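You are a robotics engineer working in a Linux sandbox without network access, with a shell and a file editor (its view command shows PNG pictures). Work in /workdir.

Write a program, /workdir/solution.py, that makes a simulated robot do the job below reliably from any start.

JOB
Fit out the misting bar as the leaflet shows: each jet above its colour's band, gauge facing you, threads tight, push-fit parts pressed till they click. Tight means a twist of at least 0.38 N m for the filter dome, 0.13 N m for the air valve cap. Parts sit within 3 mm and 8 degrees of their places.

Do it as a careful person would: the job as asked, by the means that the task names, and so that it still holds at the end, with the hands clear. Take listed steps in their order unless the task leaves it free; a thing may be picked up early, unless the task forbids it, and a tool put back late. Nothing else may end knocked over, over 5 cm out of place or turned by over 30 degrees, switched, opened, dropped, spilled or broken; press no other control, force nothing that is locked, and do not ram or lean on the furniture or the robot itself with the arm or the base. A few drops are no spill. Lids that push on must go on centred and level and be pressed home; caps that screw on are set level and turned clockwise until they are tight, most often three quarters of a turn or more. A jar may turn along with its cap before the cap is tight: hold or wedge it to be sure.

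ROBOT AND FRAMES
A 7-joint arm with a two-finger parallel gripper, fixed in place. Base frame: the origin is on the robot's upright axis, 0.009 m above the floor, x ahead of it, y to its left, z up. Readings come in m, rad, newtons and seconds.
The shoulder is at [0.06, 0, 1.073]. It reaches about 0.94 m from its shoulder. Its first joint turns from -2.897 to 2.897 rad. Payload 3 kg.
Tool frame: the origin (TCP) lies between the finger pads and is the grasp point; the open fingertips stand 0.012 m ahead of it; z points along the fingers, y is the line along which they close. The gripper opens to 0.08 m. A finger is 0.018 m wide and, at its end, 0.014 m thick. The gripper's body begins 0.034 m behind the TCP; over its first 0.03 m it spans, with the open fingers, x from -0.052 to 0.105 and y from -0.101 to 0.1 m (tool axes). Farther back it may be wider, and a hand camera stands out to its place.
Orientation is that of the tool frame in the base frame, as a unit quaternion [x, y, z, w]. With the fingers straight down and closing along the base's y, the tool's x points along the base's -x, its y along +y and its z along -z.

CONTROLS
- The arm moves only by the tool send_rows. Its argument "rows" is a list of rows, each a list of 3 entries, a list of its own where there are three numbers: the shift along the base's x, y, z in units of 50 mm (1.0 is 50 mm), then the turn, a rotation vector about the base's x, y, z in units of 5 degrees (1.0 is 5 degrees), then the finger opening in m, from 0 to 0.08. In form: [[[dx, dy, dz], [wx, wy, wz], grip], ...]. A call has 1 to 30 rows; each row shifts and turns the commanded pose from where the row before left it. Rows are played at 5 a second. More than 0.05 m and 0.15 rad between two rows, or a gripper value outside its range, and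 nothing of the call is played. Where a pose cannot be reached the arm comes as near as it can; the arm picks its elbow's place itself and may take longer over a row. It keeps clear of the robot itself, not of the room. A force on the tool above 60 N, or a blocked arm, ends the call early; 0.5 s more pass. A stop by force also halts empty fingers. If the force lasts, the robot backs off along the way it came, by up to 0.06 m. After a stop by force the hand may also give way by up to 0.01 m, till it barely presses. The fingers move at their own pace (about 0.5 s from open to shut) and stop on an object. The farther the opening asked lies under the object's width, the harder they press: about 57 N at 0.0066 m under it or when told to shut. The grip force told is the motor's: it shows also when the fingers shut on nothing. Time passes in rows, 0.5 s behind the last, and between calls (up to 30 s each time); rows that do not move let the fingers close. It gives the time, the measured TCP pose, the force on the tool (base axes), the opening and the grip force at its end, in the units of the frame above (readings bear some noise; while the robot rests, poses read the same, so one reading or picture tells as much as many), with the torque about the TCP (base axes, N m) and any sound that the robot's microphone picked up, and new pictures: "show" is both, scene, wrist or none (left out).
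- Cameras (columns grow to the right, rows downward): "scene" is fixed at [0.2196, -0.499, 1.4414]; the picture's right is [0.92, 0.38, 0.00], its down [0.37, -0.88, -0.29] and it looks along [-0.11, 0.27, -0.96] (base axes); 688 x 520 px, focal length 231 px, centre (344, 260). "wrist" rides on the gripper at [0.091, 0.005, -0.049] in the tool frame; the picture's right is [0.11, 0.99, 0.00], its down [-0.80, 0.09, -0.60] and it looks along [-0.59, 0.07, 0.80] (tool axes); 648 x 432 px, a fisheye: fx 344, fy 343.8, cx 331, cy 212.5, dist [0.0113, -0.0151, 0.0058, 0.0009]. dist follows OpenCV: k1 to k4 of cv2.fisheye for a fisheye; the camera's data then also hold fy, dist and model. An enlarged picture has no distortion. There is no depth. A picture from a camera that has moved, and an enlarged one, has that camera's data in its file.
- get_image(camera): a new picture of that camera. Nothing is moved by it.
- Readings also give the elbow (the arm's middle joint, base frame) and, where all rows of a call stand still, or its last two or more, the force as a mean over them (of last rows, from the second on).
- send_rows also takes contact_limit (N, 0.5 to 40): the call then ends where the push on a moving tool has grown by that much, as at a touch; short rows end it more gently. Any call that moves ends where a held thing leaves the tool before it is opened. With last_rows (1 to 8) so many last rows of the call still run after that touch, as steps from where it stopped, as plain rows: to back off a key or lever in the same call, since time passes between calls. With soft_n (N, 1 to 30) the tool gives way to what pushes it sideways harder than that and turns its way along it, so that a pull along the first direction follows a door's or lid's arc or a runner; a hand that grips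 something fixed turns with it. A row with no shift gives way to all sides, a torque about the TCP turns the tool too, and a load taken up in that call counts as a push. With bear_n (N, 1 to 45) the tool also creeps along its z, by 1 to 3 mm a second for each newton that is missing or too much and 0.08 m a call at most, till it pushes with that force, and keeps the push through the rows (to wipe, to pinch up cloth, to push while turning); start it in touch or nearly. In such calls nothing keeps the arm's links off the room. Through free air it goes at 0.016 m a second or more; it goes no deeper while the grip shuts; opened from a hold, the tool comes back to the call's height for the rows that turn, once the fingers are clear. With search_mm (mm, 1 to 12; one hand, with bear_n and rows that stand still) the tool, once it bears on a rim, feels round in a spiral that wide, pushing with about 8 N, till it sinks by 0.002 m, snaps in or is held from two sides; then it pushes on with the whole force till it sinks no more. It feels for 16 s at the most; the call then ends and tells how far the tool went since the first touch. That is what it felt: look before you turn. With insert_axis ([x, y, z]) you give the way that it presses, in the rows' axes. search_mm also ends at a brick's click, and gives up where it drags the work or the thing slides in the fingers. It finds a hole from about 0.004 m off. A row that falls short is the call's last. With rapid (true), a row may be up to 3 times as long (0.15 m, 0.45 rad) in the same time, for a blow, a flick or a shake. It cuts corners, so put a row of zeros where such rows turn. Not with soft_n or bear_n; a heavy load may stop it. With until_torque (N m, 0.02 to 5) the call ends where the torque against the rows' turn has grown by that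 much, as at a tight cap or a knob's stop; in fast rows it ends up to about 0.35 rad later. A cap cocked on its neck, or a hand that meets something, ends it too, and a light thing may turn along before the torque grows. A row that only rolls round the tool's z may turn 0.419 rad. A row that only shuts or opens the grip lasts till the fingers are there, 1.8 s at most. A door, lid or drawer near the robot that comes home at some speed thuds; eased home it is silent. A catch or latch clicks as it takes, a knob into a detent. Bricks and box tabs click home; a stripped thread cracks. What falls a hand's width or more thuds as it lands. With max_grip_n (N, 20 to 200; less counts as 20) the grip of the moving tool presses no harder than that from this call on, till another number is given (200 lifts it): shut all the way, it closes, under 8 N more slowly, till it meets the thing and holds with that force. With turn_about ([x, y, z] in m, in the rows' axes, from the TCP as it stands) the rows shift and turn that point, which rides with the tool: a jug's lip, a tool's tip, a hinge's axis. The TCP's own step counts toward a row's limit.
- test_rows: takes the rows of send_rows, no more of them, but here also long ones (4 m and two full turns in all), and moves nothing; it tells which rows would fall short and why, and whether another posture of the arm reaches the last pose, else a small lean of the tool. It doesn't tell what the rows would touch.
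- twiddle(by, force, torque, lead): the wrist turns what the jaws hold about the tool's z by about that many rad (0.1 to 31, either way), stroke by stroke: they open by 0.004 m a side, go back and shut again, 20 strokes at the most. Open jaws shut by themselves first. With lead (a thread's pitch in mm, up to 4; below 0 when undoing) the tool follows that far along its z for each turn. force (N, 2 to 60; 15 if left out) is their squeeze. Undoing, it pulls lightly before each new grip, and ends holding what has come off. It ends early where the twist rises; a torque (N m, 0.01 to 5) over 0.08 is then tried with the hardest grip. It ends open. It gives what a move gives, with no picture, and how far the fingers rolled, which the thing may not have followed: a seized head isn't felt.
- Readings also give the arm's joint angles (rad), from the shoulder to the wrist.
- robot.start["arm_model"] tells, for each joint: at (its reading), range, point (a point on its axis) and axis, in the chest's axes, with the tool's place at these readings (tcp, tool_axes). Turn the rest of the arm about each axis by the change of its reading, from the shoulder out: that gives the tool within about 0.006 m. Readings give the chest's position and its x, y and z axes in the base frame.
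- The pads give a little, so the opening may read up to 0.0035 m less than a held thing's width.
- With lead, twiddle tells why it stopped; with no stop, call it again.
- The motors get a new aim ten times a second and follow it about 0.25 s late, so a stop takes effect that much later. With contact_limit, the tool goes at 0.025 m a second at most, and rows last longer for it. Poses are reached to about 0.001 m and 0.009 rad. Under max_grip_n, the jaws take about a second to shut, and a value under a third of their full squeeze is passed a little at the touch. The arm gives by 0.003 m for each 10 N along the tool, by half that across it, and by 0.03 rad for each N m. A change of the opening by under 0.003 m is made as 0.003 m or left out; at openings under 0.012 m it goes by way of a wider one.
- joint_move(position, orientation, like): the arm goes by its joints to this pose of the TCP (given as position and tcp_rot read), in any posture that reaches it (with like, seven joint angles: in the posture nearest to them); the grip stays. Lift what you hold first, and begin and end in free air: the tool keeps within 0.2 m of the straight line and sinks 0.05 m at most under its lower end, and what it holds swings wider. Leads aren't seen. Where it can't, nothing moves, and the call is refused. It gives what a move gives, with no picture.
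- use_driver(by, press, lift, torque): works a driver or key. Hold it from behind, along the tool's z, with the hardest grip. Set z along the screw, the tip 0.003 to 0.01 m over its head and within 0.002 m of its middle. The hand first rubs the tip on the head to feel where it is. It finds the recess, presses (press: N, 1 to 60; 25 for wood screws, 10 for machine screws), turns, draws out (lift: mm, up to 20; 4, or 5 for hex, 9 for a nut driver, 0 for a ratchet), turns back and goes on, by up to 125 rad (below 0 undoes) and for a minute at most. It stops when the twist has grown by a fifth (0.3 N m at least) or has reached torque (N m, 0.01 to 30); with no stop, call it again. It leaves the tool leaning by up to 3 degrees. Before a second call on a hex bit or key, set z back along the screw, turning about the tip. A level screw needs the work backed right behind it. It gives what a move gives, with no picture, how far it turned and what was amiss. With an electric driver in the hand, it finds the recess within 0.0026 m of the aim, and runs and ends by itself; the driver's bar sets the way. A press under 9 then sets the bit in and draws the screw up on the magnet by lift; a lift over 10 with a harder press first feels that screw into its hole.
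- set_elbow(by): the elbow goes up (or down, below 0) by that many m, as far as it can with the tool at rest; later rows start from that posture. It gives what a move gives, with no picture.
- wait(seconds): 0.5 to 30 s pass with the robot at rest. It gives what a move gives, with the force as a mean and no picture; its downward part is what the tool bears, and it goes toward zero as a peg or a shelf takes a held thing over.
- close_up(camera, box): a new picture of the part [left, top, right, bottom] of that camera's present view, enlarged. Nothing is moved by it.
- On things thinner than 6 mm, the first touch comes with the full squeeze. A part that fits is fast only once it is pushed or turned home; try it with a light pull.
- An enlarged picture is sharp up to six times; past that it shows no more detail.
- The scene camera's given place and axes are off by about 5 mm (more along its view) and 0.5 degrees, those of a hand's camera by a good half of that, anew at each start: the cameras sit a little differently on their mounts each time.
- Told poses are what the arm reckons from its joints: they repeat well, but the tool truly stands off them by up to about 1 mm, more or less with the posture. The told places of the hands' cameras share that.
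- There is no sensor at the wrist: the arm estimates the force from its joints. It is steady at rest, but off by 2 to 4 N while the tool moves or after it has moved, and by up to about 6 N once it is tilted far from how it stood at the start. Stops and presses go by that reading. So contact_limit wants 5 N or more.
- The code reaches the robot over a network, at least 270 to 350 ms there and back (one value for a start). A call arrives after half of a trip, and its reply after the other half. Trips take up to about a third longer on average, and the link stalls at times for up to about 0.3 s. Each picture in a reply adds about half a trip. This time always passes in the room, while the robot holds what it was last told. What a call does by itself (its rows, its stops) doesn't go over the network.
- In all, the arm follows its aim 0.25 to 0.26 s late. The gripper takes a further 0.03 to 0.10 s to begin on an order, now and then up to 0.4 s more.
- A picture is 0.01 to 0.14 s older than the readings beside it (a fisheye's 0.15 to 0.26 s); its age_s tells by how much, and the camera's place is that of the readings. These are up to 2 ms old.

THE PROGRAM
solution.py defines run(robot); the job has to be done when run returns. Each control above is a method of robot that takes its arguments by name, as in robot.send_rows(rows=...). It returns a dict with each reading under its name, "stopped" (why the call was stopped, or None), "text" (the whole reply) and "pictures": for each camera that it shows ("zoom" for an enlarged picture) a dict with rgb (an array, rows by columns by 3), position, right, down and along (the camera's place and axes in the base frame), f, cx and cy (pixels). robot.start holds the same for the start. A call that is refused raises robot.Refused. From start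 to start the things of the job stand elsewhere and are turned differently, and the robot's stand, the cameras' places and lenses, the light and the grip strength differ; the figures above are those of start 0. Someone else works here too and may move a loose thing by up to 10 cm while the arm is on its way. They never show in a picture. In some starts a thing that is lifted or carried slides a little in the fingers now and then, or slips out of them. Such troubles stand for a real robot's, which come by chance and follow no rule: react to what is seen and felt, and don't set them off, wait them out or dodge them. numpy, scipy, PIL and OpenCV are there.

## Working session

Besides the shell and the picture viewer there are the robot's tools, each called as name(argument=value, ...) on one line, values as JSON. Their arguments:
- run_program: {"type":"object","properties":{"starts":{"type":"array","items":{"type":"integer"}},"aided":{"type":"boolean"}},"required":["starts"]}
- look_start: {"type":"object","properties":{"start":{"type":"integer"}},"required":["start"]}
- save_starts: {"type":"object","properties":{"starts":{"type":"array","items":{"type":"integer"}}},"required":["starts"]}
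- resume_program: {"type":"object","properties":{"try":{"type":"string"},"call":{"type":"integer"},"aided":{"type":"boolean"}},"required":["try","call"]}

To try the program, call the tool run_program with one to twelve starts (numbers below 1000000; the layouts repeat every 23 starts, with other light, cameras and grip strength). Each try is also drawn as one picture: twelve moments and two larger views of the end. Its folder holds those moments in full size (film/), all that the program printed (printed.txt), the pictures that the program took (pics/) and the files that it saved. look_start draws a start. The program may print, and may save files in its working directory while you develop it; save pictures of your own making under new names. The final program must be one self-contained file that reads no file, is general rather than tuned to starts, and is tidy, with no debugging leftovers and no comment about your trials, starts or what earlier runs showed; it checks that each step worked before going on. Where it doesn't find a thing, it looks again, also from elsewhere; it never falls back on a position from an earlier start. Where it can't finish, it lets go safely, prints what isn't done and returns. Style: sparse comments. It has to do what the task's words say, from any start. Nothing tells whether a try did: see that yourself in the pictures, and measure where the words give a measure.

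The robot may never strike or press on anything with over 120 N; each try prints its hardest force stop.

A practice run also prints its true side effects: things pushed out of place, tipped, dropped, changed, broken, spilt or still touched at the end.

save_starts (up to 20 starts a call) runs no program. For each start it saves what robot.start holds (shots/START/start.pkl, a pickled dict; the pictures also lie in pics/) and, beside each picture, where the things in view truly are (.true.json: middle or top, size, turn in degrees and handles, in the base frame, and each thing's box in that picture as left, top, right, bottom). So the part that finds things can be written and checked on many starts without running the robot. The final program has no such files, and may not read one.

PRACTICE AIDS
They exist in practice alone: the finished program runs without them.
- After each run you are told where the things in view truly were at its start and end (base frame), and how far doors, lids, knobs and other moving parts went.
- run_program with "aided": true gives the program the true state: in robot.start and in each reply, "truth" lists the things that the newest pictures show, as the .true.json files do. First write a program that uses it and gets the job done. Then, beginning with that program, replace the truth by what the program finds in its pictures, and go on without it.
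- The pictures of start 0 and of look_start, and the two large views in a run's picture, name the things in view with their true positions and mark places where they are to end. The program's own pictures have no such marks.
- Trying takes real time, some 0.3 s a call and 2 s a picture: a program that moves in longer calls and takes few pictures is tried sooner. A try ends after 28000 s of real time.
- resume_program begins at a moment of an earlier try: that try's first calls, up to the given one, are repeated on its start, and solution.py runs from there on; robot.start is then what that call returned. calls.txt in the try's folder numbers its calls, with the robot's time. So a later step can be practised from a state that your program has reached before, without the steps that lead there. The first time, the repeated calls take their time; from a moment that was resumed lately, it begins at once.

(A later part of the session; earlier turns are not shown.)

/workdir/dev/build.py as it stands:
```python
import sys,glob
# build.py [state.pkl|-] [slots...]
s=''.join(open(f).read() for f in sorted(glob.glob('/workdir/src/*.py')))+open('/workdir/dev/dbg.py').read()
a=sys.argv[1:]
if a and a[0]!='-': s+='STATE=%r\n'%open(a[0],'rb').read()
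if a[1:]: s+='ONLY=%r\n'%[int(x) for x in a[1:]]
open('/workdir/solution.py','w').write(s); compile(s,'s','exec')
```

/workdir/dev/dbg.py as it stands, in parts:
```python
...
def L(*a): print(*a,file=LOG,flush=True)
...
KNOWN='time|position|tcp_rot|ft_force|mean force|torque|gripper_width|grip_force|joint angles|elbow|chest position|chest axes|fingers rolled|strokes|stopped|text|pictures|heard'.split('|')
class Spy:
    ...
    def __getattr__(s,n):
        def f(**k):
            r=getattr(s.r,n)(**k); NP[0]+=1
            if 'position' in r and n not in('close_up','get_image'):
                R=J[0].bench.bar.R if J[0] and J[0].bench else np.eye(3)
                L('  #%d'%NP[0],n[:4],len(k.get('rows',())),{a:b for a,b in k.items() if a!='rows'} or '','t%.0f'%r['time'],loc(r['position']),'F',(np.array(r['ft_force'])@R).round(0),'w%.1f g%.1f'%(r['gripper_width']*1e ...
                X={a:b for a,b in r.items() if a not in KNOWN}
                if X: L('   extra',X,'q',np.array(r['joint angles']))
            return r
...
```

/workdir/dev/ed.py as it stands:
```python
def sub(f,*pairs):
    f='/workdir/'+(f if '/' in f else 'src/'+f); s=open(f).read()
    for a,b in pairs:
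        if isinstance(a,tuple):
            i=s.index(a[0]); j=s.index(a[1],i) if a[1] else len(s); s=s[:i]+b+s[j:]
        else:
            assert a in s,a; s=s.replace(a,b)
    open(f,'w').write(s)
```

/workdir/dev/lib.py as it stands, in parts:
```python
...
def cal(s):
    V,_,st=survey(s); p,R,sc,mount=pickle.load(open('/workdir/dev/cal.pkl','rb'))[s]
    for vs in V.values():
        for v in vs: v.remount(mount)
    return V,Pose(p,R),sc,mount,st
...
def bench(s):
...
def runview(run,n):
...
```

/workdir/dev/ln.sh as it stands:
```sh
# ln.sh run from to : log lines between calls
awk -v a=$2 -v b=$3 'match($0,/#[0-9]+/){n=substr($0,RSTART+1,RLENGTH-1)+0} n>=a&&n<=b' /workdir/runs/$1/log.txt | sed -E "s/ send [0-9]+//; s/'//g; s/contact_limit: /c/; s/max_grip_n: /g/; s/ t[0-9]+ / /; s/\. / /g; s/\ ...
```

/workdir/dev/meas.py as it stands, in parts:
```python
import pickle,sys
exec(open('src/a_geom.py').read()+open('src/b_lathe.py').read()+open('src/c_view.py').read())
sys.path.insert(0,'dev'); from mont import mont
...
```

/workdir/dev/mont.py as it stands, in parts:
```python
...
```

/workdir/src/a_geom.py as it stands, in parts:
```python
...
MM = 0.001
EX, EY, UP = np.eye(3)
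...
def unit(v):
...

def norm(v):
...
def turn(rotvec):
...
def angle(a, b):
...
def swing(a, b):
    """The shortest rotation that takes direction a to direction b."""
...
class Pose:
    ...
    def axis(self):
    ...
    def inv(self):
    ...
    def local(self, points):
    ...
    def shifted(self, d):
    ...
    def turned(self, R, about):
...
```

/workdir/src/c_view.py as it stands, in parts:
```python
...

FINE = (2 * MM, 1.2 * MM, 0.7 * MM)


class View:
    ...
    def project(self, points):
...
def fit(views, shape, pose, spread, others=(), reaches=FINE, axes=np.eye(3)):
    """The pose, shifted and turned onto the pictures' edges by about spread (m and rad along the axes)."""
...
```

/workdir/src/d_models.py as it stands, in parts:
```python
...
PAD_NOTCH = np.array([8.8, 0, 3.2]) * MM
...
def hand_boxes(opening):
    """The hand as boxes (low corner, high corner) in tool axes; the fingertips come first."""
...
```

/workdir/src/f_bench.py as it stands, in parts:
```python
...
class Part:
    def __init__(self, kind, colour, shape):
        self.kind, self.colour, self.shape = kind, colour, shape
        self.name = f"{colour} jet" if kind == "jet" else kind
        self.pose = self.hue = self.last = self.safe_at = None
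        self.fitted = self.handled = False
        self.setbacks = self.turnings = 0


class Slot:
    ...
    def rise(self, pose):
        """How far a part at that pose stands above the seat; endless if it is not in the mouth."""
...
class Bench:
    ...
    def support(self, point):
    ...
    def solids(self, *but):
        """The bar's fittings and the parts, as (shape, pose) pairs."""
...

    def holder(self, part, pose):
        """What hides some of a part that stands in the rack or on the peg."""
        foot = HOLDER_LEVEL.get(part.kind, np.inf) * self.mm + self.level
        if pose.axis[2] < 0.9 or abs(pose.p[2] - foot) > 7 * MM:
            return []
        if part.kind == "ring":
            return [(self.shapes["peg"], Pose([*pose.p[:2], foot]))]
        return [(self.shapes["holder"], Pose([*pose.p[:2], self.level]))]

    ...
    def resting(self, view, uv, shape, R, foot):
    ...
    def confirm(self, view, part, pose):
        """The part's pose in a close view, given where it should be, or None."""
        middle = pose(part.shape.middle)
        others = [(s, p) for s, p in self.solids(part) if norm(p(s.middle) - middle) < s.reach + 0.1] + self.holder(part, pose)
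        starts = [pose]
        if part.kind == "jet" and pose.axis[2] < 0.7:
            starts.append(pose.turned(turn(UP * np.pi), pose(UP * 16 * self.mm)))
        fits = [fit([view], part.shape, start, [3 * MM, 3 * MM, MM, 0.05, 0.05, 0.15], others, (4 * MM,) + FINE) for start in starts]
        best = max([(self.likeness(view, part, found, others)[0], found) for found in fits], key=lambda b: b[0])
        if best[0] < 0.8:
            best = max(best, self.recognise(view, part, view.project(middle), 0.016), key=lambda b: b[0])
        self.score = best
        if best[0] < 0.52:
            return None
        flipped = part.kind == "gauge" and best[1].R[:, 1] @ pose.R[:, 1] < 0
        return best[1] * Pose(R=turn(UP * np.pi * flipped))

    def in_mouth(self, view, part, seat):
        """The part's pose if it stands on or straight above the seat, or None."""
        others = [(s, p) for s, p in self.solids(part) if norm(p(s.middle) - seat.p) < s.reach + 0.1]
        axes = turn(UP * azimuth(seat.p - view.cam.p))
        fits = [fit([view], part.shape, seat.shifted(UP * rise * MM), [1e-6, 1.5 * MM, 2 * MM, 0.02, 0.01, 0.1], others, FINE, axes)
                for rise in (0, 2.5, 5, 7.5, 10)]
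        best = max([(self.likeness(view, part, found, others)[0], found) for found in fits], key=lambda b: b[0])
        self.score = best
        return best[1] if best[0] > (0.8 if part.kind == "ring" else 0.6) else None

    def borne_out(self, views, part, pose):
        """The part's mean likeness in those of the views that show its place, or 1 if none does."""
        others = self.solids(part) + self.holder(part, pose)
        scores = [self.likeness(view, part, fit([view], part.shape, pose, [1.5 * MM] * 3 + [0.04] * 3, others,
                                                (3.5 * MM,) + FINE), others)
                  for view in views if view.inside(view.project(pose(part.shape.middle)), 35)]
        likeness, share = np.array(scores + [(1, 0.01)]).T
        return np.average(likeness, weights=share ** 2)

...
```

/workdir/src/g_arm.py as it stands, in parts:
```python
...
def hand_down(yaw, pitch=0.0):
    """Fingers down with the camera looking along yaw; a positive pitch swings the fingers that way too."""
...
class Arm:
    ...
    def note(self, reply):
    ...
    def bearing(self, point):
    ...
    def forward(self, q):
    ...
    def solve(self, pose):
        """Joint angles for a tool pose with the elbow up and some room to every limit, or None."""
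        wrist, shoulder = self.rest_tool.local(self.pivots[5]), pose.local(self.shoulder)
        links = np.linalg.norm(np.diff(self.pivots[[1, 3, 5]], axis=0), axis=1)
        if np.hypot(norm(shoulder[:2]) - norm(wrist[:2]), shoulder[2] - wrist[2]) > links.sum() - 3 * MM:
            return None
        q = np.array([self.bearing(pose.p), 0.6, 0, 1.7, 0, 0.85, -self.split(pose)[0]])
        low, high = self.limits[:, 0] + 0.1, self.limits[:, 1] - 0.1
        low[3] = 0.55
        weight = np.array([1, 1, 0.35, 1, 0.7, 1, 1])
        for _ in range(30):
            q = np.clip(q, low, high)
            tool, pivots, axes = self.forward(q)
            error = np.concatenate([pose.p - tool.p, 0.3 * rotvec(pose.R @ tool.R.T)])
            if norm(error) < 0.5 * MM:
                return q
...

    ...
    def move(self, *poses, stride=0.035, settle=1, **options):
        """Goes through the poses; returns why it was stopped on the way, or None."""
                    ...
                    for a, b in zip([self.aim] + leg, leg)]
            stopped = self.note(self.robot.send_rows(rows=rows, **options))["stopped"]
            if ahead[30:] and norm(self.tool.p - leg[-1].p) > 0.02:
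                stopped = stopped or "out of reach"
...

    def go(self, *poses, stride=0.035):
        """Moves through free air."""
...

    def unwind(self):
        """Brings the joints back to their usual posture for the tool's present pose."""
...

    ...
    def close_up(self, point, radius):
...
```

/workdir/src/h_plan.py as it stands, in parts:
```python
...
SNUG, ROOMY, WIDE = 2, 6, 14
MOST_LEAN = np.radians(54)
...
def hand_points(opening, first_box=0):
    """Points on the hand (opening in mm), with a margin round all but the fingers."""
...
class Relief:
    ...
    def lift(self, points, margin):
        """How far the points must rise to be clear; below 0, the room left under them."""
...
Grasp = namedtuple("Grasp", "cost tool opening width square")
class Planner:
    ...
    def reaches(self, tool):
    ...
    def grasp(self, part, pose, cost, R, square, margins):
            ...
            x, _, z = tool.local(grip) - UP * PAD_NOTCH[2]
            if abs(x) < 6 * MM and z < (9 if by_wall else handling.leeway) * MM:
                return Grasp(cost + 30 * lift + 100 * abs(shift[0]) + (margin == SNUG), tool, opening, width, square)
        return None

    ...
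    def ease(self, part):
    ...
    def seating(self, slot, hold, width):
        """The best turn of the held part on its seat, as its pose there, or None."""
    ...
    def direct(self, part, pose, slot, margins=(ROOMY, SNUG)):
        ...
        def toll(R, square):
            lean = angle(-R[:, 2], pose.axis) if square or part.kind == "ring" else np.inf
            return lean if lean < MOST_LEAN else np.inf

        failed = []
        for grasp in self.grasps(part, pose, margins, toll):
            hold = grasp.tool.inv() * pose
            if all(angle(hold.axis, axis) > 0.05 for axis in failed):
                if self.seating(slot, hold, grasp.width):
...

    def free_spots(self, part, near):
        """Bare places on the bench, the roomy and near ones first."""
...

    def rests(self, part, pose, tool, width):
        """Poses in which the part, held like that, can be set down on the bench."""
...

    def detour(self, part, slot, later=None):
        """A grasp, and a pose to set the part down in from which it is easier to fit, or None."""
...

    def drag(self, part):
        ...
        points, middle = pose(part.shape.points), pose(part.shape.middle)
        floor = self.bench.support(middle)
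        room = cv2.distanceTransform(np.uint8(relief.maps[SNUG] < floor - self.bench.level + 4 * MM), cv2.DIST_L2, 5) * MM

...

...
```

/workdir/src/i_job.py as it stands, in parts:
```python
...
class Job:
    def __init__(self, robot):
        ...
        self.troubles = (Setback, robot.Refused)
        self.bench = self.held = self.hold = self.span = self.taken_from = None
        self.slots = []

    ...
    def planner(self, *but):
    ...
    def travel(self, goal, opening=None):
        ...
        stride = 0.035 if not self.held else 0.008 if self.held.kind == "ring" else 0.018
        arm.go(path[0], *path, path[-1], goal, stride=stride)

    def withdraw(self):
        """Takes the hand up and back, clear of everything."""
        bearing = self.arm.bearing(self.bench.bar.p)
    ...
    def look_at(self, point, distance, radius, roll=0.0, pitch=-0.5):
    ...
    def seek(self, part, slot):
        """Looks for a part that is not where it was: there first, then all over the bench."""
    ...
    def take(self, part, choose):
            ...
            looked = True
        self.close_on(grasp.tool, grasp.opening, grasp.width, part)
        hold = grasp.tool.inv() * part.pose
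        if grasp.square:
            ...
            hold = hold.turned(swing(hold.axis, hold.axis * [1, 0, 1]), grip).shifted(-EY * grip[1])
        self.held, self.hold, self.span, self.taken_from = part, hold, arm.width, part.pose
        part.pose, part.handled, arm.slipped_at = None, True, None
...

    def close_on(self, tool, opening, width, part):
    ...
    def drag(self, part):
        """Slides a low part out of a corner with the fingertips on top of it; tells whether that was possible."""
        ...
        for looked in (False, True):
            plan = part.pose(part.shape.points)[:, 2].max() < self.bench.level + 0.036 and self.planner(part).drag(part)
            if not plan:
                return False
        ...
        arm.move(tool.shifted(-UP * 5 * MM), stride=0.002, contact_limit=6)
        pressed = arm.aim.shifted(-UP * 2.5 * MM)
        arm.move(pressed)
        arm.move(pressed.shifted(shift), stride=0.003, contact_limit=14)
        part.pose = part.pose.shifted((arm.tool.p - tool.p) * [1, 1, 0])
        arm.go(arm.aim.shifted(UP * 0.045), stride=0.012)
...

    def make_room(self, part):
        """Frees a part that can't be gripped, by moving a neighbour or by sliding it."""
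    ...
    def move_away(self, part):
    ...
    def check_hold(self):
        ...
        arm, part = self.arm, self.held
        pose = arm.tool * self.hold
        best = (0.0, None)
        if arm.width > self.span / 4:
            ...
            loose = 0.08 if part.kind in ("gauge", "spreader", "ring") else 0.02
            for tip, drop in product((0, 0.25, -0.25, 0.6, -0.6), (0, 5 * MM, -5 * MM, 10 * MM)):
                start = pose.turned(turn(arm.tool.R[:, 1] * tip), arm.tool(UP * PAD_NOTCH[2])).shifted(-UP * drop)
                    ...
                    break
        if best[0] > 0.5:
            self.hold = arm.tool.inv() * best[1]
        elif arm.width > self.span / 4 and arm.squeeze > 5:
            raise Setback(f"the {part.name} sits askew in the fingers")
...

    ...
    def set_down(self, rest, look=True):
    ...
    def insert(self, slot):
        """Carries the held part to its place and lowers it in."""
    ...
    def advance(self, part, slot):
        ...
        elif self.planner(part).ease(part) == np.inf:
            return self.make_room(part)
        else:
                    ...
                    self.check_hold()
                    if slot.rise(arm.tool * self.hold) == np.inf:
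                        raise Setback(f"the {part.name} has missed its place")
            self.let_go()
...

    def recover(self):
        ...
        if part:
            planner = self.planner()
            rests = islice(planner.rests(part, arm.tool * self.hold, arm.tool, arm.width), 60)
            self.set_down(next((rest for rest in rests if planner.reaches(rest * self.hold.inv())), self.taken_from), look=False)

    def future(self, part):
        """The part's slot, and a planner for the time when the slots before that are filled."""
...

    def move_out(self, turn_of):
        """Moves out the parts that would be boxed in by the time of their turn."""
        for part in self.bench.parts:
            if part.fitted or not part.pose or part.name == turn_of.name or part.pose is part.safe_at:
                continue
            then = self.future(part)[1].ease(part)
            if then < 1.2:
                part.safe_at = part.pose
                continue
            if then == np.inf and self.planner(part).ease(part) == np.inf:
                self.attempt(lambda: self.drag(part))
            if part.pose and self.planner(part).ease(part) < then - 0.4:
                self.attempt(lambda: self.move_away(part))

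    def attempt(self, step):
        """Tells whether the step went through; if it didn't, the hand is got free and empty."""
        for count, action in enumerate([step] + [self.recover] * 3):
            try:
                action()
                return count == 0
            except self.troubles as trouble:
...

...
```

```bash
cd /workdir; cat > /tmp/e1.py <<'EOF'
import sys; sys.path.insert(0,'/workdir/dev')
from ed import sub
sub('dev/dbg.py',("if a not in KNOWN}","if a not in KNOWN and a[:8] not in('joints a','stopped ')}"),("if X: L(","if X or n=='set_elbow': L("))
sub('g_arm.py',
('        low[3] = 0.55\n','        low[3], high[3] = 0.55, 2.8\n'),
('''            stopped = self.note(self.robot.send_rows(rows=rows, **options))["stopped"]
''','''            stopped = self.note(self.robot.send_rows(rows=rows, **options))["stopped"]
'''),
('    def unwind(self):','''    def raise_elbow(self):
        """The elbow drifts sideways and down as the hand turns; this brings it back up."""
        _, pivots, _ = self.forward(self.joints)
        if abs((pivots[3] - self.shoulder) @ unit(np.cross(pivots[5] - self.shoulder, UP))) > 0.1:
            self.note(self.robot.set_elbow(by=0.3))

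    def unwind(self):'''))
sub('i_job.py',
('''        arm.go(path[0], *path, path[-1], goal, stride=stride)
''','''        arm.go(path[0], *path, path[-1], goal, stride=stride)
        if goal.axis[2] < -0.9 and not self.held:
            arm.raise_elbow()
'''),
('''        self.close_on(grasp.tool, grasp.opening, grasp.width, part)
        hold =''','''        part.shunned.append(grasp.tool)
        self.close_on(grasp.tool, grasp.opening, grasp.width, part)
        part.shunned.clear()
        hold ='''),
(('        pressed = arm.aim.shifted(-UP * 2.5 * MM)\n        arm.move(pressed)','        part.pose = part.pose.shifted((arm'),
'''        for _ in range(5):
            if arm.force[2] < 7:
                arm.move(arm.aim.shifted(-UP * 2 * MM))
        arm.move(arm.aim.shifted(shift), stride=0.003, contact_limit=20)
'''),
(('            for tip, drop in product((0, 0.25','        if best[0] > 0.5'),
'''            others = self.bench.around(part, pose.p)
            for tip, drop in product((0, 0.25, -0.25, 0.6, -0.6), (0, 5 * MM, -5 * MM, 10 * MM)):
                start = pose.turned(turn(arm.tool.R[:, 1] * tip), arm.tool(UP * PAD_NOTCH[2])).shifted(-UP * drop)
                found = fit([view], part.shape, start, [2 * MM, 0.5 * MM, 2 * MM, loose, 0.1, loose], others, (4 * MM,) + FINE, arm.tool.R)
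                likeness = min(self.bench.likeness(view, part, found, others, arm.squeeze < 5)[0], 1)
                best = max(best, (likeness - 0.25 * angle(found.axis, pose.axis), found), key=lambda b: b[0])
                if best[0] > 0.8:
                    break
'''),
(('            planner = self.planner()\n            rests = islice','    def future'),
'''            self.set_down(self.planner().way_out(part, self.hold), look=False)

'''),
('        self.held, self.hold, self.span, self.taken_from = part, hold, arm.width, part.pose','        self.held, self.hold, self.span = part, hold, arm.width'),
(' = self.span = self.taken_from = None',' = self.span = None'),
(('        for part in self.bench.parts:\n            if part.fitted or not part.pose or part.name == turn_of','    def attempt'),
'''        for part in self.bench.parts:
            for _ in range(5):
                if part.fitted or not part.pose or part.name == turn_of.name or part.pose is part.safe_at:
                    break
                slot, later = self.future(part)
                then = later.ease(part)
                if then < 1.2:
                    part.safe_at = part.pose
                elif self.planner(part).ease(part) < then - 0.4:
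                    self.attempt(lambda: self.move_away(part))
                elif then == np.inf and self.planner(part).drag(part):
                    self.attempt(lambda: self.drag(part))
                else:
                    break
                if not part.pose and not self.held:
                    self.attempt(lambda: self.seek(part, slot))

'''),
('''            plan = part.pose(part.shape.points)[:, 2].max() < self.bench.level + 0.036 and self.planner(part).drag(part)
''','''            plan = self.planner(part).drag(part)
'''))
sub('f_bench.py',
('        self.setbacks = self.turnings = 0\n','        self.setbacks = self.turnings = 0\n        self.shunned = []\n'),
('    def holder(self, part, pose):','''    def around(self, part, point):
        return [(shape, pose) for shape, pose in self.solids(part) if norm(pose(shape.middle) - point) < shape.reach + 0.1]

    def holder(self, part, pose):'''),
('[(s, p) for s, p in self.solids(part) if norm(p(s.middle) - middle) < s.reach + 0.1] +','self.around(part, middle) +'),
('[(s, p) for s, p in self.solids(part) if norm(p(s.middle) - seat.p) < s.reach + 0.1]','self.around(part, seat.p)'))
sub('h_plan.py',
('''            if abs(x) < 6 * MM and z < (9 if by_wall else handling.leeway) * MM:
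                return Grasp(cost + 30 * lift + 100 * abs(shift[0]) + (margin == SNUG), tool, opening, width, square)
''','''            points = tool.local(pose(part.shape.points))
            in_palm = any(((points > low - 2 * MM) & (points < high + 2 * MM)).all(1).any() for low, high in hand_boxes(0)[6:11])
            if abs(x) < 6 * MM and z < (9 if by_wall else handling.leeway) * MM and not in_palm:
                failures = sum(norm(old.p - tool.p) < 0.01 and norm(old.R - R) < 0.3 for old in part.shunned)
                return Grasp(cost + 30 * lift + 100 * abs(shift[0]) + (margin == SNUG) + failures, tool, opening, width, square)
'''),
(('        failed = []\n','    def free_spots'),
'''        grasps, failed = self.grasps(part, pose, margins, toll), []
        if part.kind == "gauge" and pose.axis[2] > 0.7:
            grasps = sorted(islice(grasps, 16), key=turn_left)
        for grasp in grasps:
            hold = grasp.tool.inv() * pose
            if all(angle(hold.axis, axis) > 0.05 for axis in failed):
                if self.seating(slot, hold, grasp.width):
                    return grasp
                failed.append(hold.axis)
        return None

'''),
('''            return lean if lean < MOST_LEAN else np.inf
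''','''            return lean if lean < MOST_LEAN else np.inf

        def turn_left(grasp):
            seat = self.seating(slot, grasp.tool.inv() * pose, grasp.width)
            return round(angle(seat.R[:, 1], slot.seat.R[:, 1]), 1) if seat else np.inf
'''),
('    def detour(self','''    def way_out(self, part, hold):
        """Where to be rid of the held part: as it would rest if that can be done, else just as it hangs."""
        arm = self.arm
        pose = arm.tool * hold
        for rest in islice(self.rests(part, pose, arm.tool, arm.width), 60):
            if self.reaches(rest * hold.inv()):
                return rest
        points = np.concatenate([hand_points(round(max(arm.width, 0) / MM) + 10), hold(part.shape.points)])
        tools = [Pose(spot, hand_down(arm.bearing(spot))) for spot in self.free_spots(part, pose.p)]
        return min((tool.shifted(UP * self.relief.lift(tool(points), ROOMY)) for tool in tools), key=lambda tool: round(tool.p[2], 3)) * hold

    def detour(self'''),
('''        floor = self.bench.support(middle)
        room = cv2.distanceTransform(np.uint8(relief.maps[SNUG] < floor''','''        if points[:, 2].max() > self.bench.level + 0.036:
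            return None
        floor = self.bench.support(middle)
        room = cv2.distanceTransform(np.uint8(relief.maps[SNUG] < floor'''))
EOF
python /tmp/e1.py; cat dev/t6.py; sh dev/ln.sh 038_start25 196 215 | cut -c1-120;  sh dev/ln.sh 038_start25 479 494 | cut -c1-120
```

```text
from lib import *
class Dry(Job):
    def __init__(s,A,B): s.arm,s.bench,s.slots,s.out,s.held=A,B,B.slots(),[],None
    def take(s,part,choose):
        plan=choose(s.planner(part))
        if not plan: s.out.append('NONE:%s%s'%(part.name,(s.bench.bar.local(part.pose(part.shape.middle))*1e3).round())); raise Setback('')
        g,rest=plan; s.p=part
        if g.cost>2.2 or (rest and (g.cost>1 or s.cur.name!=part.name)): s.out.append('%s%s:%s%.1f%s'%('' if s.cur.name==part.name else '@%d'%s.slots.index(s.cur),part.kind[:3],'D' if rest else '',g.cost,'' if g.square else 'x'))
        return rest
    def set_down(s,rest): s.p.pose=rest
    def drag(s,part):
        plan=s.planner(part).drag(part)
        if plan: s.out.append('DRAG@%d%s%s'%(s.slots.index(s.cur),part.name,(plan[1]@s.bench.bar.R*1e3).round())); part.pose=part.pose.shifted(plan[1])
        return bool(plan)
    def attempt(s,f):
        try: f()
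        except Setback: pass
    def advance(s,part,slot):
        if part.pose:
            if s.planner(part).ease(part)==np.inf:
                try: return s.make_room(part,slot)
                except Setback: pass
            try: rest=s.take(part,lambda P:P.next_move(part,slot))
            except Setback: rest=None
            if rest: return s.set_down(rest)
        part.pose,part.fitted=slot.seat,True
def one(s):
    B,A,V=bench(s); t=time.time(); J=Dry(A,B)
    for slot in J.slots: J.cur=slot; J.fill(slot)
    print(s,'%.0fs'%(time.time()-t),' '.join(J.out),flush=True)
if __name__=='__main__':
    from multiprocessing import Pool
    cv2.setNumThreads(0)
    Pool(2).map(one,[int(a) for a in sys.argv[1:]] or range(23),1)
 #196 [-61.2 -2.8 104.5] F [2 3 6] w42.6 g47.2 
 #197 [-61 -3 104.5] F [-1 2 5] w42.6 g46.7 
 #198 [-58.9 -2.6 104.6] F [0 0 5] w42.6 g46.4 
 #199 [-58.8 -0.9 104.8] F [ 1 -2 8] w42.6 g46.4 
 #200 [-59.9 -0.2 104.5] F [ 4 -2 6] w42.6 g46.8 
 #201 [-60.9 -1.1 104.5] F [3 4 7] w42.6 g46.7 
 #202 [-61.8 -4.1 104.3] F [1 3 4] w42.6 g47.2 
 #203 [-60.4 -4.1 104.4] F [-2 1 5] w42.6 g46.8 
 #204 [-58.5 -2.3 104.8] F [-1 -1 7] w42.6 g46.7 
 #205 [-58.5 -0.6 104.7] F [ 1 -1 8] w42.6 g46.8 
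 #206 [-60 0 104.5] F [4 1 6] w42.6 g47.0 
 #207 [-63.3 -1.5 103.8] F [2 4 6] w42.6 g47.5 
 #208 [-62.5 -4.1 104 ] F [2 6 4] w42.6 g47.0 
 #209 [-60.8 -4.4 104.4] F [0 3 5] w42.6 g46.6 
 #210 [-58.2 -3 104.4] F [-2 -1 7] w42.6 g46.8 
 #211 [-58.2 -0.9 104.6] F [ 1 -1 8] w42.6 g47.0 
 #212 [-59.8 0.1 104.4] F [ 3 -2 7] w42.6 g47.4 
 #213 [-63.8 -1.7 103.6] F [4 2 6] w42.6 g47.4 
 #214 [-63.2 -4.2 104 ] F [1 4 5] w42.6 g47.3 
 #215 [-60.8 -4.9 104.3] F [-3 4 5] w42.6 g47.2 
 #479 {c40} [ 73.5 -139.1 40.5] F [ 1 0 -1] w15.4 g47.4 
 #480 [ 61 -13.1 161.8] F [ 0 -2 -0] w15.4 g47.0 
 #481 [ 60.2 -6.7 149.1] F [-0 0 1] w15.4 g47.5 
 hold#482 orange jet 0.99 d [-1.04 -0.27 -0.09] rot [ 0.11 -0.09 -0.11] grip [-5.1 -0.27 7.11]
 mouth#483 [-0.12 0.31 0.51] q [ 1.87 0.72 -0.82 1.96 2.12 0.36 -1.73]
 #484 [ 60.1 -6.8 146.2] F [0 0 2] w15.4 g47.1 
 #485 {c8} [ 60.3 -6.6 134.3] F [ 1 -1 5] w15.4 g46.9 
 lowered#485: calls 1 tool-lowest [0.2 0.4 1.2] allowed 3.0 lean 45
 #486 [ 60.2 -7.1 134.1] F [ 2 0 16] w15.4 g47.0 
 #487 [ 59.9 -7.6 133.9] F [ 2 1 27] w15.4 g47.0 
 #488 [ 59.6 -8.2 132 ] F [ 3 3 34] w15.4 g47.3 
 #489 [ 59.1 -8.6 125.6] F [ 4 5 31] w15.7 g46.5 
 #490 [ 59.2 -8.5 125.7] F [3 5 5] w15.4 g47.5 
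 hold#491 orange jet 0.69 d [-10.18 0.16 -3.39] rot [ 0.08 -7.79 -0.06] grip [-15.28 -0.11 3.72]
SB advance orange jet has missed its place
 #492 [ 59.2 -8.5 125.7] F [3 5 4] w15.4 g47.5 
 #493 {c20} [ 58.7 -9 157.6] F [-1 0 -1] w15.7 g47.0 
 #494 [ 24.4 -103.3 59.4] F [ 3 -0 2] w15.7 g47.0 
```

```bash
cd /workdir; sh dev/ln.sh 038_start25 171 345 | grep -E "hold|mouth|lowered|sight|seat|==|SB|c8|dial" | cut -c1-125; R=runs/038_start25; python dev/mont.py /tmp/m.png 4 0.42 $(ls $R/d1[7-9]*gauge* $R/d2*gauge* | head -8)
```

```text
 seat#171 dome 0.95 [-135.4 0.7 62.8] tilt 1.9 az -43 moved [-0.8 0.7 1 ]
== #171 slot 5 gauge [-180.8 -152.1 8.7] tilt 90.3 az 135
SB sight gauge is not where it was expected
 sight#173 gauge 0.00 [-180.8 -152.1 8.7] tilt 90.3 az 135 moved [0 0 0]
== #176 slot 5 gauge None
 dial [0.94 0 ]
 dial [0.96 0.02]
 sight#181 gauge 0.98 [-274.6 -121.3 10.1] tilt 90.3 az 129 moved [0.5 0.3 1.7]
 hold#188 gauge 0.99 d [ 1.33 0.22 -0.21] rot [-3.34 -5.32 -3.3 ] grip [-1.22 0.22 5.83]
 mouth#189 [-0.26 0.07 0.02] q [ 0.41 0.74 0.66 1.89 0.58 0.88 -2.16]
 #191 {c8} [-60.6 -2.9 104.7] F [3 2 1] w42.6 g47.0 TOUCH 
 lowered#217: calls 27 tool-lowest [0.1 0.3 7.8] allowed 1.0 lean 45
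 hold#219 gauge 1.00 d [-0.93 -0.59 -0.14] rot [1.01 3.56 0.17] grip [-2.14 -0.37 5.69]
 mouth#220 [-0.06 0.38 0.34] q [ 0.44 0.68 0.64 1.95 0.59 0.78 -2.09]
 #222 {c8} [-60.2 -2.8 103.8] F [1 2 1] w42.6 g46.9 TOUCH 
 lowered#248: calls 27 tool-lowest [-0.1 -0.7 7.8] allowed 1.0 lean 49
 hold#250 gauge 1.02 d [ 0.22 0.22 -0.24] rot [ 2.34 4.75 -0.18] grip [-1.93 -0.16 5.45]
 mouth#251 [-0.08 -0.11 0.05] q [ 0.4 0.71 0.67 1.93 0.6 0.82 -2.12]
 #253 {c8} [-60.7 -2.9 102.5] F [2 0 3] w42.6 g46.8 TOUCH 
 lowered#279: calls 27 tool-lowest [0.2 0.3 7.5] allowed 1.0 lean 53
SB advance gauge does not go into its place
== #286 slot 5 gauge [ 3.1 -102.1 12.8] tilt 90.0 az -35
 dial [0.82 0.01]
 sight#288 gauge 0.94 [ 1.1 -104.7 7.4] tilt 86.0 az -31 moved [-2 -2.6 -5.4]
 dial [0.96 0.03]
 sight#290 gauge 1.05 [ 0.7 -106.3 10 ] tilt 90.2 az -28 moved [-0.4 -1.6 2.6]
 dial [0.82 0 ]
 sight#292 gauge 0.98 [ 1.1 -106 6.3] tilt 85.4 az -29 moved [ 0.4 0.3 -3.7]
 dial [0.96 0.03]
 sight#294 gauge 1.03 [ 0.5 -106.4 9.7] tilt 90.1 az -28 moved [-0.6 -0.4 3.4]
 hold#301 gauge 1.01 d [ 0.71 -0.01 -0.22] rot [ 1.35 -5.15 -0.35] grip [-5.18 -0.01 3.6 ]
 mouth#302 [0.02 0.03 0.17] q [ 0.33 0.81 0.73 1.88 0.58 0.89 -2.17]
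 #304 {c8} [-59.4 -3.5 99.5] F [2 2 1] w43.2 g46.6 TOUCH 
 lowered#328: calls 25 tool-lowest [-1.3 0.7 0.1] allowed 1.0 lean 50
 dial [0.99 0.02]
 seat#331 gauge 0.98 [-63.8 0.3 47.2] tilt 1.2 az 161 moved [1 0.3 1.3]
== #331 slot 5 gauge [-63.8 0.3 47.2] tilt 1.2 az 161
 dial []
 sight#334 gauge 0.83 [-64.7 1.5 47 ] tilt 1.4 az -115 moved [-0.9 1.2 -0.2]
 hold#340 gauge 1.16 d [ 1.01 -0.23 -0.16] rot [ 0.13 1.48 -0.16] grip [ 1.11 -0.23 14.73]
 mouth#341 [-0.32 0.36 0.29] q [ 0.76 0.53 0.47 1.96 -0.35 0.73 -1.78]
 #343 {c8} [-65.9 0.9 114.9] F [1 2 0] w21.8 g46.9 TOUCH 
```

View /tmp/m.png

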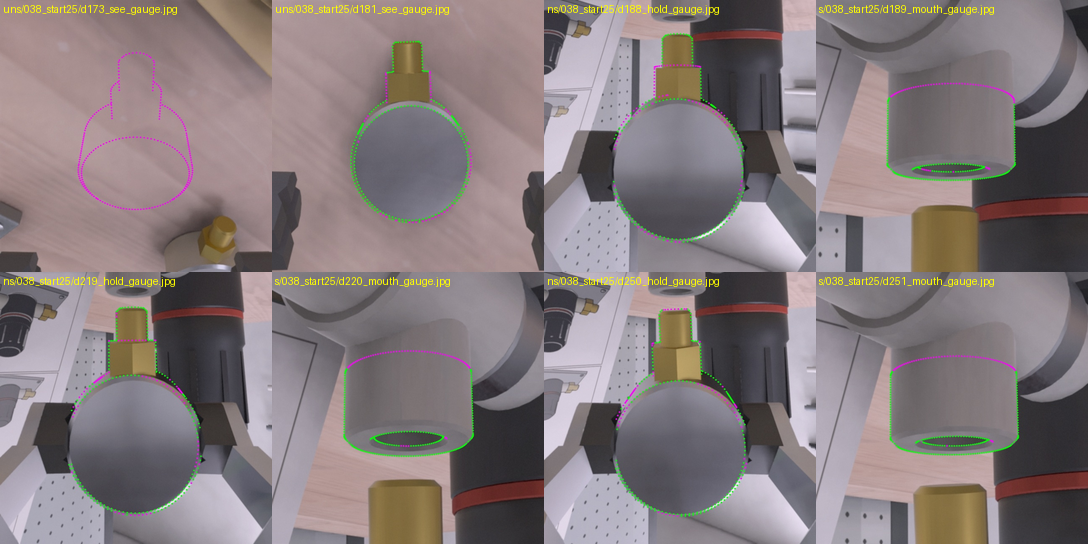

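```bash
cd /workdir; cat > /tmp/t.py <<'EOF'
import sys; sys.path.insert(0,'/workdir/dev')
from lib import *
ims=[]
for n in (189,220,251,302):
    v=runview('038_start25',n); ims.append(v.rgb[330:648,150:500])
top=np.hstack(ims); ims=[]
for n in (188,219,250,301):
    v=runview('038_start25',n); ims.append(v.rgb[50:400,150:500])
cv2.imwrite('/tmp/m.png',np.vstack([top,np.hstack(ims)])[...,::-1])
EOF
python /tmp/t.py; grep -h -A1 "hold#.*gauge" runs/03[58]*/log.txt | grep hold | sed -E 's/ +/ /g; s/ hold#[0-9]+ gauge//' | awk 'NR<=200' | cut -c1-70 | awk '!/grip \[ ?-?0\.[0-9]+ -?0\.[0-9]+ [56]\./' | head -50
```

```text
 1.15 d [-0.62 -0.19 0.4 ] rot [-0.13 -0.13 0.06] grip [ 2.74 -0.19 3.
 1.14 d [-0.5 -0.33 -0.25] rot [-0.07 -0.33 -0.12] grip [-5.97 -0.33 3
 1.18 d [ 0.64 -0.03 0.3 ] rot [0.5 0.14 0.11] grip [ 0.64 -0.03 0.13]
 1.15 d [ 0.14 -0. -0.79] rot [-0.11 -0.38 -0.39] grip [-4.23 -0. 4. ]
 1.19 d [-0.66 0.09 -0.44] rot [0.11 1.41 0.16] grip [-0.66 0.09 8.01]
 0.93 d [0.6 0.09 0.21] rot [ 1.23 1.19 -0.48] grip [0.93 0.09 3.43]
 1.18 d [-0.28 -0.01 0.35] rot [ 0.09 -0.34 0.03] grip [-1.7 -0.01 5.4
 1.19 d [ 0.15 0.19 -0.55] rot [-0.05 0.63 0.4 ] grip [ 0.15 0.19 11.0
 1.14 d [ 0.24 -0.16 0.15] rot [ 0.02 -0.51 0.23] grip [ 3.51 -0.16 4.
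 1.14 d [-0.09 -0. 0.68] rot [-0.32 -0.22 -0.05] grip [ 0.1 -0. 8.42]
 1.16 d [-0.41 -0.32 0.28] rot [ 0.03 -0.93 0.18] grip [-0.48 -0.32 20
 1.09 d [-0.23 -0.02 -0.32] rot [ 0. -0.15 -0.18] grip [-3.11 -0.02 3.
 1.14 d [ 0.03 0.03 -0.56] rot [-0.19 -0.33 -0.39] grip [-4.85 0.03 3.
 1.18 d [0.06 0.3 0.08] rot [-0.42 0.68 0.08] grip [ 0.12 0.3 12.67]
 1.15 d [-0.19 -0.1 -0.03] rot [ 0.44 -0.11 0.37] grip [-1.88 -0.1 6.1
 1.18 d [ 0.27 -0.02 0.18] rot [-0.41 1.38 0.06] grip [ 0.27 -0.02 12.
 1.12 d [0.32 0.26 0.02] rot [-0.86 -1.89 -0. ] grip [ 0.32 0.26 14.03
 0.99 d [ 1.33 0.22 -0.21] rot [-3.34 -5.32 -3.3 ] grip [-1.22 0.22 5.
 1.00 d [-0.93 -0.59 -0.14] rot [1.01 3.56 0.17] grip [-2.14 -0.37 5.6
 1.02 d [ 0.22 0.22 -0.24] rot [ 2.34 4.75 -0.18] grip [-1.93 -0.16 5.
 1.01 d [ 0.71 -0.01 -0.22] rot [ 1.35 -5.15 -0.35] grip [-5.18 -0.01 
 1.16 d [ 1.01 -0.23 -0.16] rot [ 0.13 1.48 -0.16] grip [ 1.11 -0.23 1
 0.87 d [-0.59 -0.11 -0.34] rot [-0.22 4.54 -0.44] grip [-0.23 -0.11 2
 1.10 d [-0.18 -0.24 -0.35] rot [-0.68 -0.13 -0.53] grip [-3.05 -0.24 
 1.17 d [0.67 0.06 0.04] rot [-0.18 1.15 0.26] grip [ 0.67 0.06 10.8 ]
 1.16 d [-0.57 0. -0.51] rot [ 0.13 -0.1 -0.11] grip [-5.94 0. 4.03]
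 1.19 d [-0.14 -0.13 -0.52] rot [0.39 1.39 0.08] grip [-0.14 -0.13 7.3
 1.17 d [-0.05 0.06 0.18] rot [ 0.15 -0.1 -0.2 ] grip [-0.05 0.06 15.6
 1.01 d [ 0.79 0.02 -0.28] rot [ 1.54 -5.21 1.41] grip [0.15 0.02 8.97
 1.17 d [0.63 0.25 0.19] rot [ 0.31 0.56 -0. ] grip [ 0.63 0.25 11.32]
 1.11 d [-0.35 -0.05 -0.17] rot [ 1.53 -0.71 -2.7 ] grip [ 0.15 -0.05 
 1.14 d [ 0.04 -0.16 -0.36] rot [ 0.37 -0.05 0.17] grip [ 0.04 -0.16 5
 0.84 d [1.17 0.22 7.5 ] rot [ 4.27 6.94 -2.06] grip [ 1.17 0.22 13.78
 0.95 d [-2.81 -0.12 3.2 ] rot [3.54 4.4 2.52] grip [-1.64 0.1 16.98]
 1.15 d [ 0.02 -0.21 -0.34] rot [ 0.02 -0.19 0.15] grip [ 0.02 -0.21 5
 1.13 d [ 0.17 -0.16 -0.91] rot [ 0.88 0.38 -0.04] grip [ 0.17 -0.16 5
 1.14 d [ 0.02 -0.09 -0.46] rot [-0.46 0.58 -0.04] grip [ 0.02 -0.09 5
 1.13 d [-0.07 -0. 0.9 ] rot [0.02 0.04 0.05] grip [-0.07 -0. 7.18]
 1.14 d [-0.25 0.17 1.13] rot [ 0.29 -1.16 -0.16] grip [-0.25 0.17 7.4
 1.10 d [ 0.52 -0.12 -0.14] rot [-0.07 -0.12 -0.01] grip [-1.27 -0.12 
 1.16 d [-0.17 -0.22 0.11] rot [-0.24 0.02 0.55] grip [-6.26 -0.22 6.8
 1.19 d [ 0.62 -0.15 0.34] rot [-0.27 1.14 -0.01] grip [ 0.62 -0.15 9.
 1.17 d [-0.81 -0.5 -0.24] rot [-0.18 0.05 -0.12] grip [-4.41 -0.5 5.4
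 1.20 d [-0.07 -0.67 0.37] rot [0.32 1.67 0.09] grip [-0.07 -0.67 10.6
 1.18 d [ 0.24 -0.4 0.31] rot [-0. 0.26 0.04] grip [ 1.64 -1.07 6.32]
 0.84 d [-0.34 -0.01 0.14] rot [-0.1 0.18 -0.22] grip [ 1.93 -0.01 3.3
 1.18 d [ 0.49 0.04 -0.18] rot [ 0.26 0.25 -0.21] grip [-6.6 0.04 7.92
 0.89 d [ 0.92 0.12 -0.65] rot [ -0.11 -20.97 -0.21] grip [0.92 0.12 7
 0.97 d [ 0.35 -0.03 -0.05] rot [-0.1 -3.06 -0.15] grip [1.27 0.09 7.8
 0.96 d [ 3.48 -0.04 -2.51] rot [ 0.13 -2.25 0.14] grip [4.75 0.05 5.3
```

View /tmp/m.png

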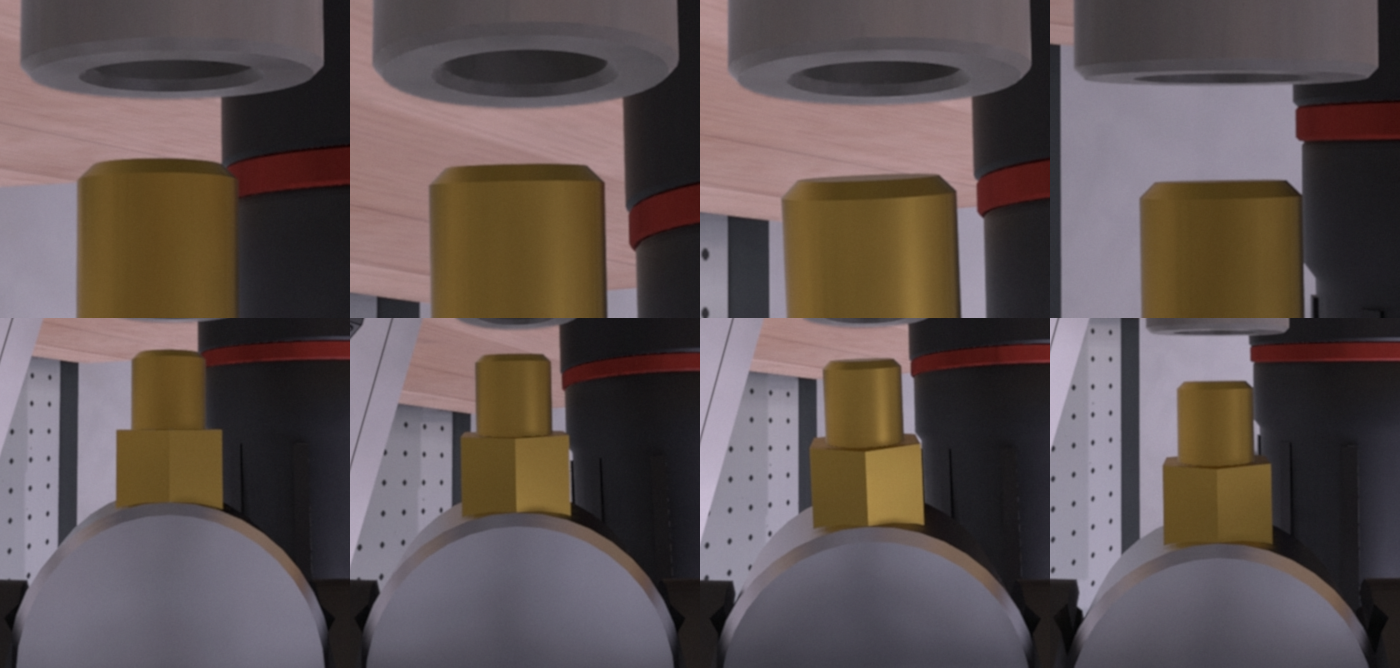

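```bash
cd /workdir; cat > /tmp/e1.py <<'EOF'
import sys; sys.path.insert(0,'/workdir/dev')
from ed import sub
sub('i_job.py',
(('        pose = arm.tool * self.hold\n        best = (0.0, None)','        elif arm.width > self.span / 4 and arm.squeeze > 5'),
'''        pose, found = arm.tool * self.hold, None
        if arm.width > self.span / 4:
            found = self.bench.in_fingers(arm.close_up(pose(part.shape.middle), part.shape.reach + 0.01), part, pose, arm.squeeze < 5)
        if found:
            self.hold = arm.tool.inv() * found
'''),
('''                    if slot.rise(arm.tool * self.hold) == np.inf:
''','''                    if norm(((arm.tool * self.hold).p - slot.mouth)[:2]) > 7 * MM:
'''))
sub('f_bench.py',
('    def borne_out(self','''    def in_fingers(self, view, part, pose, by_colour):
        """The pose of a held part that may have slid or swung from where it was gripped, or None."""
        tool, others, best = view.tool, self.around(part, pose.p), (0.5, None)
        loose = 0.08 if part.kind in ("gauge", "spreader", "ring") else 0.02
        for tip, drop in product((0, 0.25, -0.25, 0.6, -0.6), (0, 5 * MM, -5 * MM, 10 * MM)):
            start = pose.turned(turn(tool.R[:, 1] * tip), tool(UP * PAD_NOTCH[2])).shifted(-UP * drop)
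            for reaches in (FINE[1:], COARSE):
                found = fit([view], part.shape, start, [2 * MM, 0.5 * MM, 2 * MM, loose, 0.1, loose], others, reaches, tool.R)
                score = self.likeness(view, part, found, others, by_colour)[0] - 0.3 * angle(found.axis, pose.axis)
                best = max(best, (score, found), key=lambda b: b[0])
            if best[0] > 0.8:
                break
        return best[1]

    def borne_out(self'''),
(('        starts = [pose]\n','        best = max([(self.likeness(view, part, found, others)[0], found) for found in fits], key=lambda b: b[0])\n        if best[0] < 0.8'),
'''        starts = [pose]
        if part.kind == "jet" and pose.axis[2] < 0.7:
            starts.append(pose.turned(turn(UP * np.pi), pose(UP * 16 * self.mm)))
        fits = [fit([view], part.shape, start, [3 * MM, 3 * MM, MM, 0.05, 0.05, 0.15], others, COARSE) for start in starts]
        if part.kind == "gauge" and abs(pose.R[2, 1]) > 0.9:  # its mirror rim hardly shows, so try it dead flat too
            R = swing(fits[0].R[:, 1], UP * np.sign(pose.R[2, 1])) @ fits[0].R
            flat = self.resting(view, view.project(fits[0](part.shape.middle)), part.shape, R, None)
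            fits.append(fit([view], part.shape, flat, [2 * MM, 2 * MM, 0.1 * MM, 1e-4, 1e-4, 0.1], others, COARSE))
'''),
('(4 * MM,) + FINE','COARSE'))
sub('c_view.py',('FINE = (2 * MM, 1.2 * MM, 0.7 * MM)\n','FINE = (2 * MM, 1.2 * MM, 0.7 * MM)\nCOARSE = (4 * MM,) + FINE\n'))
sub('dev/t6.py',('make_room(part,slot)','make_room(part)'),("    def set_down","    def look_at(s,*a): return []\n    def set_down"))
EOF
python /tmp/e1.py; python dev/build.py runs/038_start25/s176.pkl 5; cd dev; nohup python t6.py > /tmp/t6.txt 2>&1 &
```

```text
(no output)
```

resume_program(try="038_start25", call=176)

```text
start 25: the program ran to its end; ended at 631 s after 61 calls; force stops 0; side effects: none; picture: runs/040_start25/film.png
truly, at the start (base frame, m): seal ring middle [0.176, 0.351, 0.77], turned 7.0 degrees; valve float middle [0.409, 0.31, 0.761], turned -28.0 degrees; mesh cartridge middle [-0.037, 0.38, 0.773], turned 113.0 degrees; filter dome middle [0.096, 0.553, 0.769], turned 103.0 degrees; air valve cap middle [0.365, 0.339, 0.756], turned -6.0 degrees; small pressure gauge middle [0.148, 0.434, 0.754], turned -131.0 degrees; mist riser middle [0.516, 0.442, 0.788], turned -5.0 degrees; mist riser middle [0.575, 0.454, 0.788], turned 46.0 degrees; mist riser middle [0.633, 0.467, 0.788], turned 125.0 degrees; mist riser middle [0.692, 0.479, 0.788], turned -86.0 degrees; blue jet middle [0.788, 0.382, 0.752], turned -32.0 degrees; orange jet middle [0.571, 0.504, 0.752], turned -143.0 degrees; green jet middle [0.496, 0.316, 0.752], turned 124.0 degrees; red jet middle [0.45, 0.524, 0.752], turned 33.0 degrees; mist spreader middle [0.31, 0.506, 0.753], turned -92.0 degrees; mist spreader middle [0.308, 0.392, 0.753], turned 62.0 degrees
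truly, at the end (base frame, m): seal ring middle [0.209, 0.568, 0.803], turned 11.0 degrees; filter dome middle [0.209, 0.567, 0.838], turned 63.0 degrees; air valve cap middle [0.602, 0.595, 0.824], turned 115.0 degrees; small pressure gauge middle [0.278, 0.572, 0.822], turned 4.0 degrees; mist riser middle [0.516, 0.442, 0.788], turned -5.0 degrees; mist riser middle [0.575, 0.454, 0.788], turned 46.0 degrees; mist riser middle [0.633, 0.467, 0.788], turned 125.0 degrees; mist riser middle [0.692, 0.479, 0.788], turned -86.0 degrees; blue jet middle [0.788, 0.382, 0.752], turned -32.0 degrees; orange jet middle [0.571, 0.504, 0.752], turned -143.0 degrees; green jet middle [0.496, 0.316, 0.752], turned 124.0 degrees; red jet middle [0.45, 0.524, 0.752], turned 33.0 degrees; mist spreader middle [0.31, 0.506, 0.753], turned -92.0 degrees; mist spreader middle [0.308, 0.392, 0.753], turned 62.0 degrees; mist spreader middle [0.246, 0.464, 0.753], turned -178.0 degrees; mist spreader middle [0.715, 0.549, 0.753], turned 161.0 degrees
```

```bash
cd /workdir; cat > dev/ev.sh <<'EOF'
# ev.sh run from to : perception events
sh /workdir/dev/ln.sh $1 ${2:-0} ${3:-9999} | grep -E "hold|lowered|sight|seat|==|SB|extra|snap|FAIL|Error" | cut -c1-${4:-125}
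EOF
sh dev/ev.sh 040_start25; python dev/build.py runs/038_start44/s226.pkl 5
```

```text
== #1 slot 5 gauge None
 sight#20 gauge 0.97 [-274.8 -121.3 10.6] tilt 90.0 az 129 moved [-0.7 -0.2 3.5]
 hold#27 gauge 1.09 d [-0.49 -0.41 0.69] rot [0.53 0.24 0.1 ] grip [-2.58 -0.41 6.19]
 lowered#30: calls 1 tool-lowest [-0.4 0 0.3] allowed 1.0 lean 50
 seat#33 gauge 1.02 [-64.2 0.3 47.5] tilt 0.9 az -173 moved [0.6 0.3 1.6]
== #33 slot 5 gauge [-64.2 0.3 47.5] tilt 0.9 az -173
 sight#36 gauge 0.84 [-64.4 1.4 47.4] tilt 1.4 az -113 moved [-0.2 1.1 -0.1]
 hold#42 gauge 1.15 d [ 0.74 -0.21 0.1 ] rot [ 0.29 1.64 -0.15] grip [ 0.88 -0.21 16.97]
 lowered#51: calls 7 tool-lowest [-0.1 0.3 0 ] allowed 1.0 lean 2
 #55 [-66.2 0.2 106.9] F [-2 -2 35] w21.1 g47.2 snap 
 seat#59 gauge 0.94 [-64.8 0.5 46.2] tilt 0.1 az -122 moved [0 0.5 0.3]
```

resume_program(try="038_start44", call=226)

```text
start 44: the program ran to its end; ended at 672 s after 31 calls; force stops 0; side effects: none; picture: runs/041_start44/film.png
truly, at the start (base frame, m): seal ring middle [0.219, 0.625, 0.766], turned -48.0 degrees; valve float middle [0.496, 0.236, 0.757], turned -174.0 degrees; mesh cartridge middle [0.357, 0.434, 0.768], turned 165.0 degrees; filter dome middle [0.334, 0.815, 0.764], turned 91.0 degrees; air valve cap middle [0.699, 0.214, 0.752], turned -64.0 degrees; small pressure gauge middle [0.26, 0.702, 0.75], turned 27.0 degrees; mist riser middle [0.505, 0.401, 0.782], turned -48.0 degrees; mist riser middle [0.543, 0.359, 0.782], turned -48.0 degrees; mist riser middle [0.581, 0.317, 0.782], turned -48.0 degrees; mist riser middle [0.619, 0.275, 0.782], turned -48.0 degrees; blue jet middle [0.74, 0.276, 0.748], turned 97.0 degrees; orange jet middle [0.653, 0.313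, 0.748], turned -16.0 degrees; green jet middle [0.761, 0.222, 0.748], turned 128.0 degrees; red jet middle [0.588, 0.599, 0.748], turned -68.0 degrees; mist spreader middle [0.394, 0.615, 0.749], turned -122.0 degrees; mist spreader middle [0.335, 0.506, 0.749], turned 37.0 degrees
truly, at the end (base frame, m): seal ring middle [0.426, 0.687, 0.797], turned -65.0 degrees; filter dome middle [0.426, 0.687, 0.829], turned 75.0 degrees; air valve cap middle [0.678, 0.411, 0.816], turned -117.0 degrees; small pressure gauge middle [0.47, 0.638, 0.815], turned -48.0 degrees; mist riser middle [0.505, 0.401, 0.782], turned -48.0 degrees; mist riser middle [0.543, 0.359, 0.782], turned -48.0 degrees; mist riser middle [0.581, 0.317, 0.782], turned -48.0 degrees; blue jet middle [0.74, 0.276, 0.748], turned 97.0 degrees; orange jet middle [0.653, 0.313, 0.748], turned -16.0 degrees; mist spreader middle [0.394, 0.615, 0.749], turned -122.0 degrees; mist spreader middle [0.335, 0.506, 0.749], turned 37.0 degrees; mist spreader middle [0.321, 0.643, 0.749], turned -11.0 degrees; mist spreader middle [0.46, 0.457, 0.749], turned -30.0 degrees; gauge block middle [0.241, 0.6, 0.756], turned -48.0 degrees; leaflet middle [0.694, 0.828, 0.878], turned -47.0 degrees; misting parts block middle [0.54, 0.318, 0.748], turned -48.0 degrees
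```

```bash
cd /workdir; sh dev/ev.sh 041_start44; python dev/build.py runs/038_start31/s409.pkl 5
```

```text
== #1 slot 5 gauge [-61.3 -0.5 44.8] tilt 1.1 az 92
 sight#4 gauge 0.94 [-60.4 0.5 44.6] tilt 1.0 az -163 moved [ 0.9 1 -0.2]
 extra {out of reach, approached as far as arm can: row 1} q [ 0.99 0.88 0.02 1.21 -0.03 1.06 -1.55]
 sight#7 gauge 0.97 [-62 0.1 44.9] tilt 0.7 az 19 moved [-1.6 -0.4 0.3]
 hold#14 gauge 0.57 d [-0.47 0.18 -0.54] rot [ 0.41 3.4 -0.25] grip [-0.47 0.18 7.97]
 lowered#22: calls 6 tool-lowest [-2 0.6 0.3] allowed 1.0 lean 3
 #25 [-62.4 0.3 96.3] F [ 6 4 18] w20.8 g45.2 snap 
 seat#29 gauge 0.95 [-61.6 0.4 44.1] tilt 0.1 az -140 moved [0 0.4 0.5]
```

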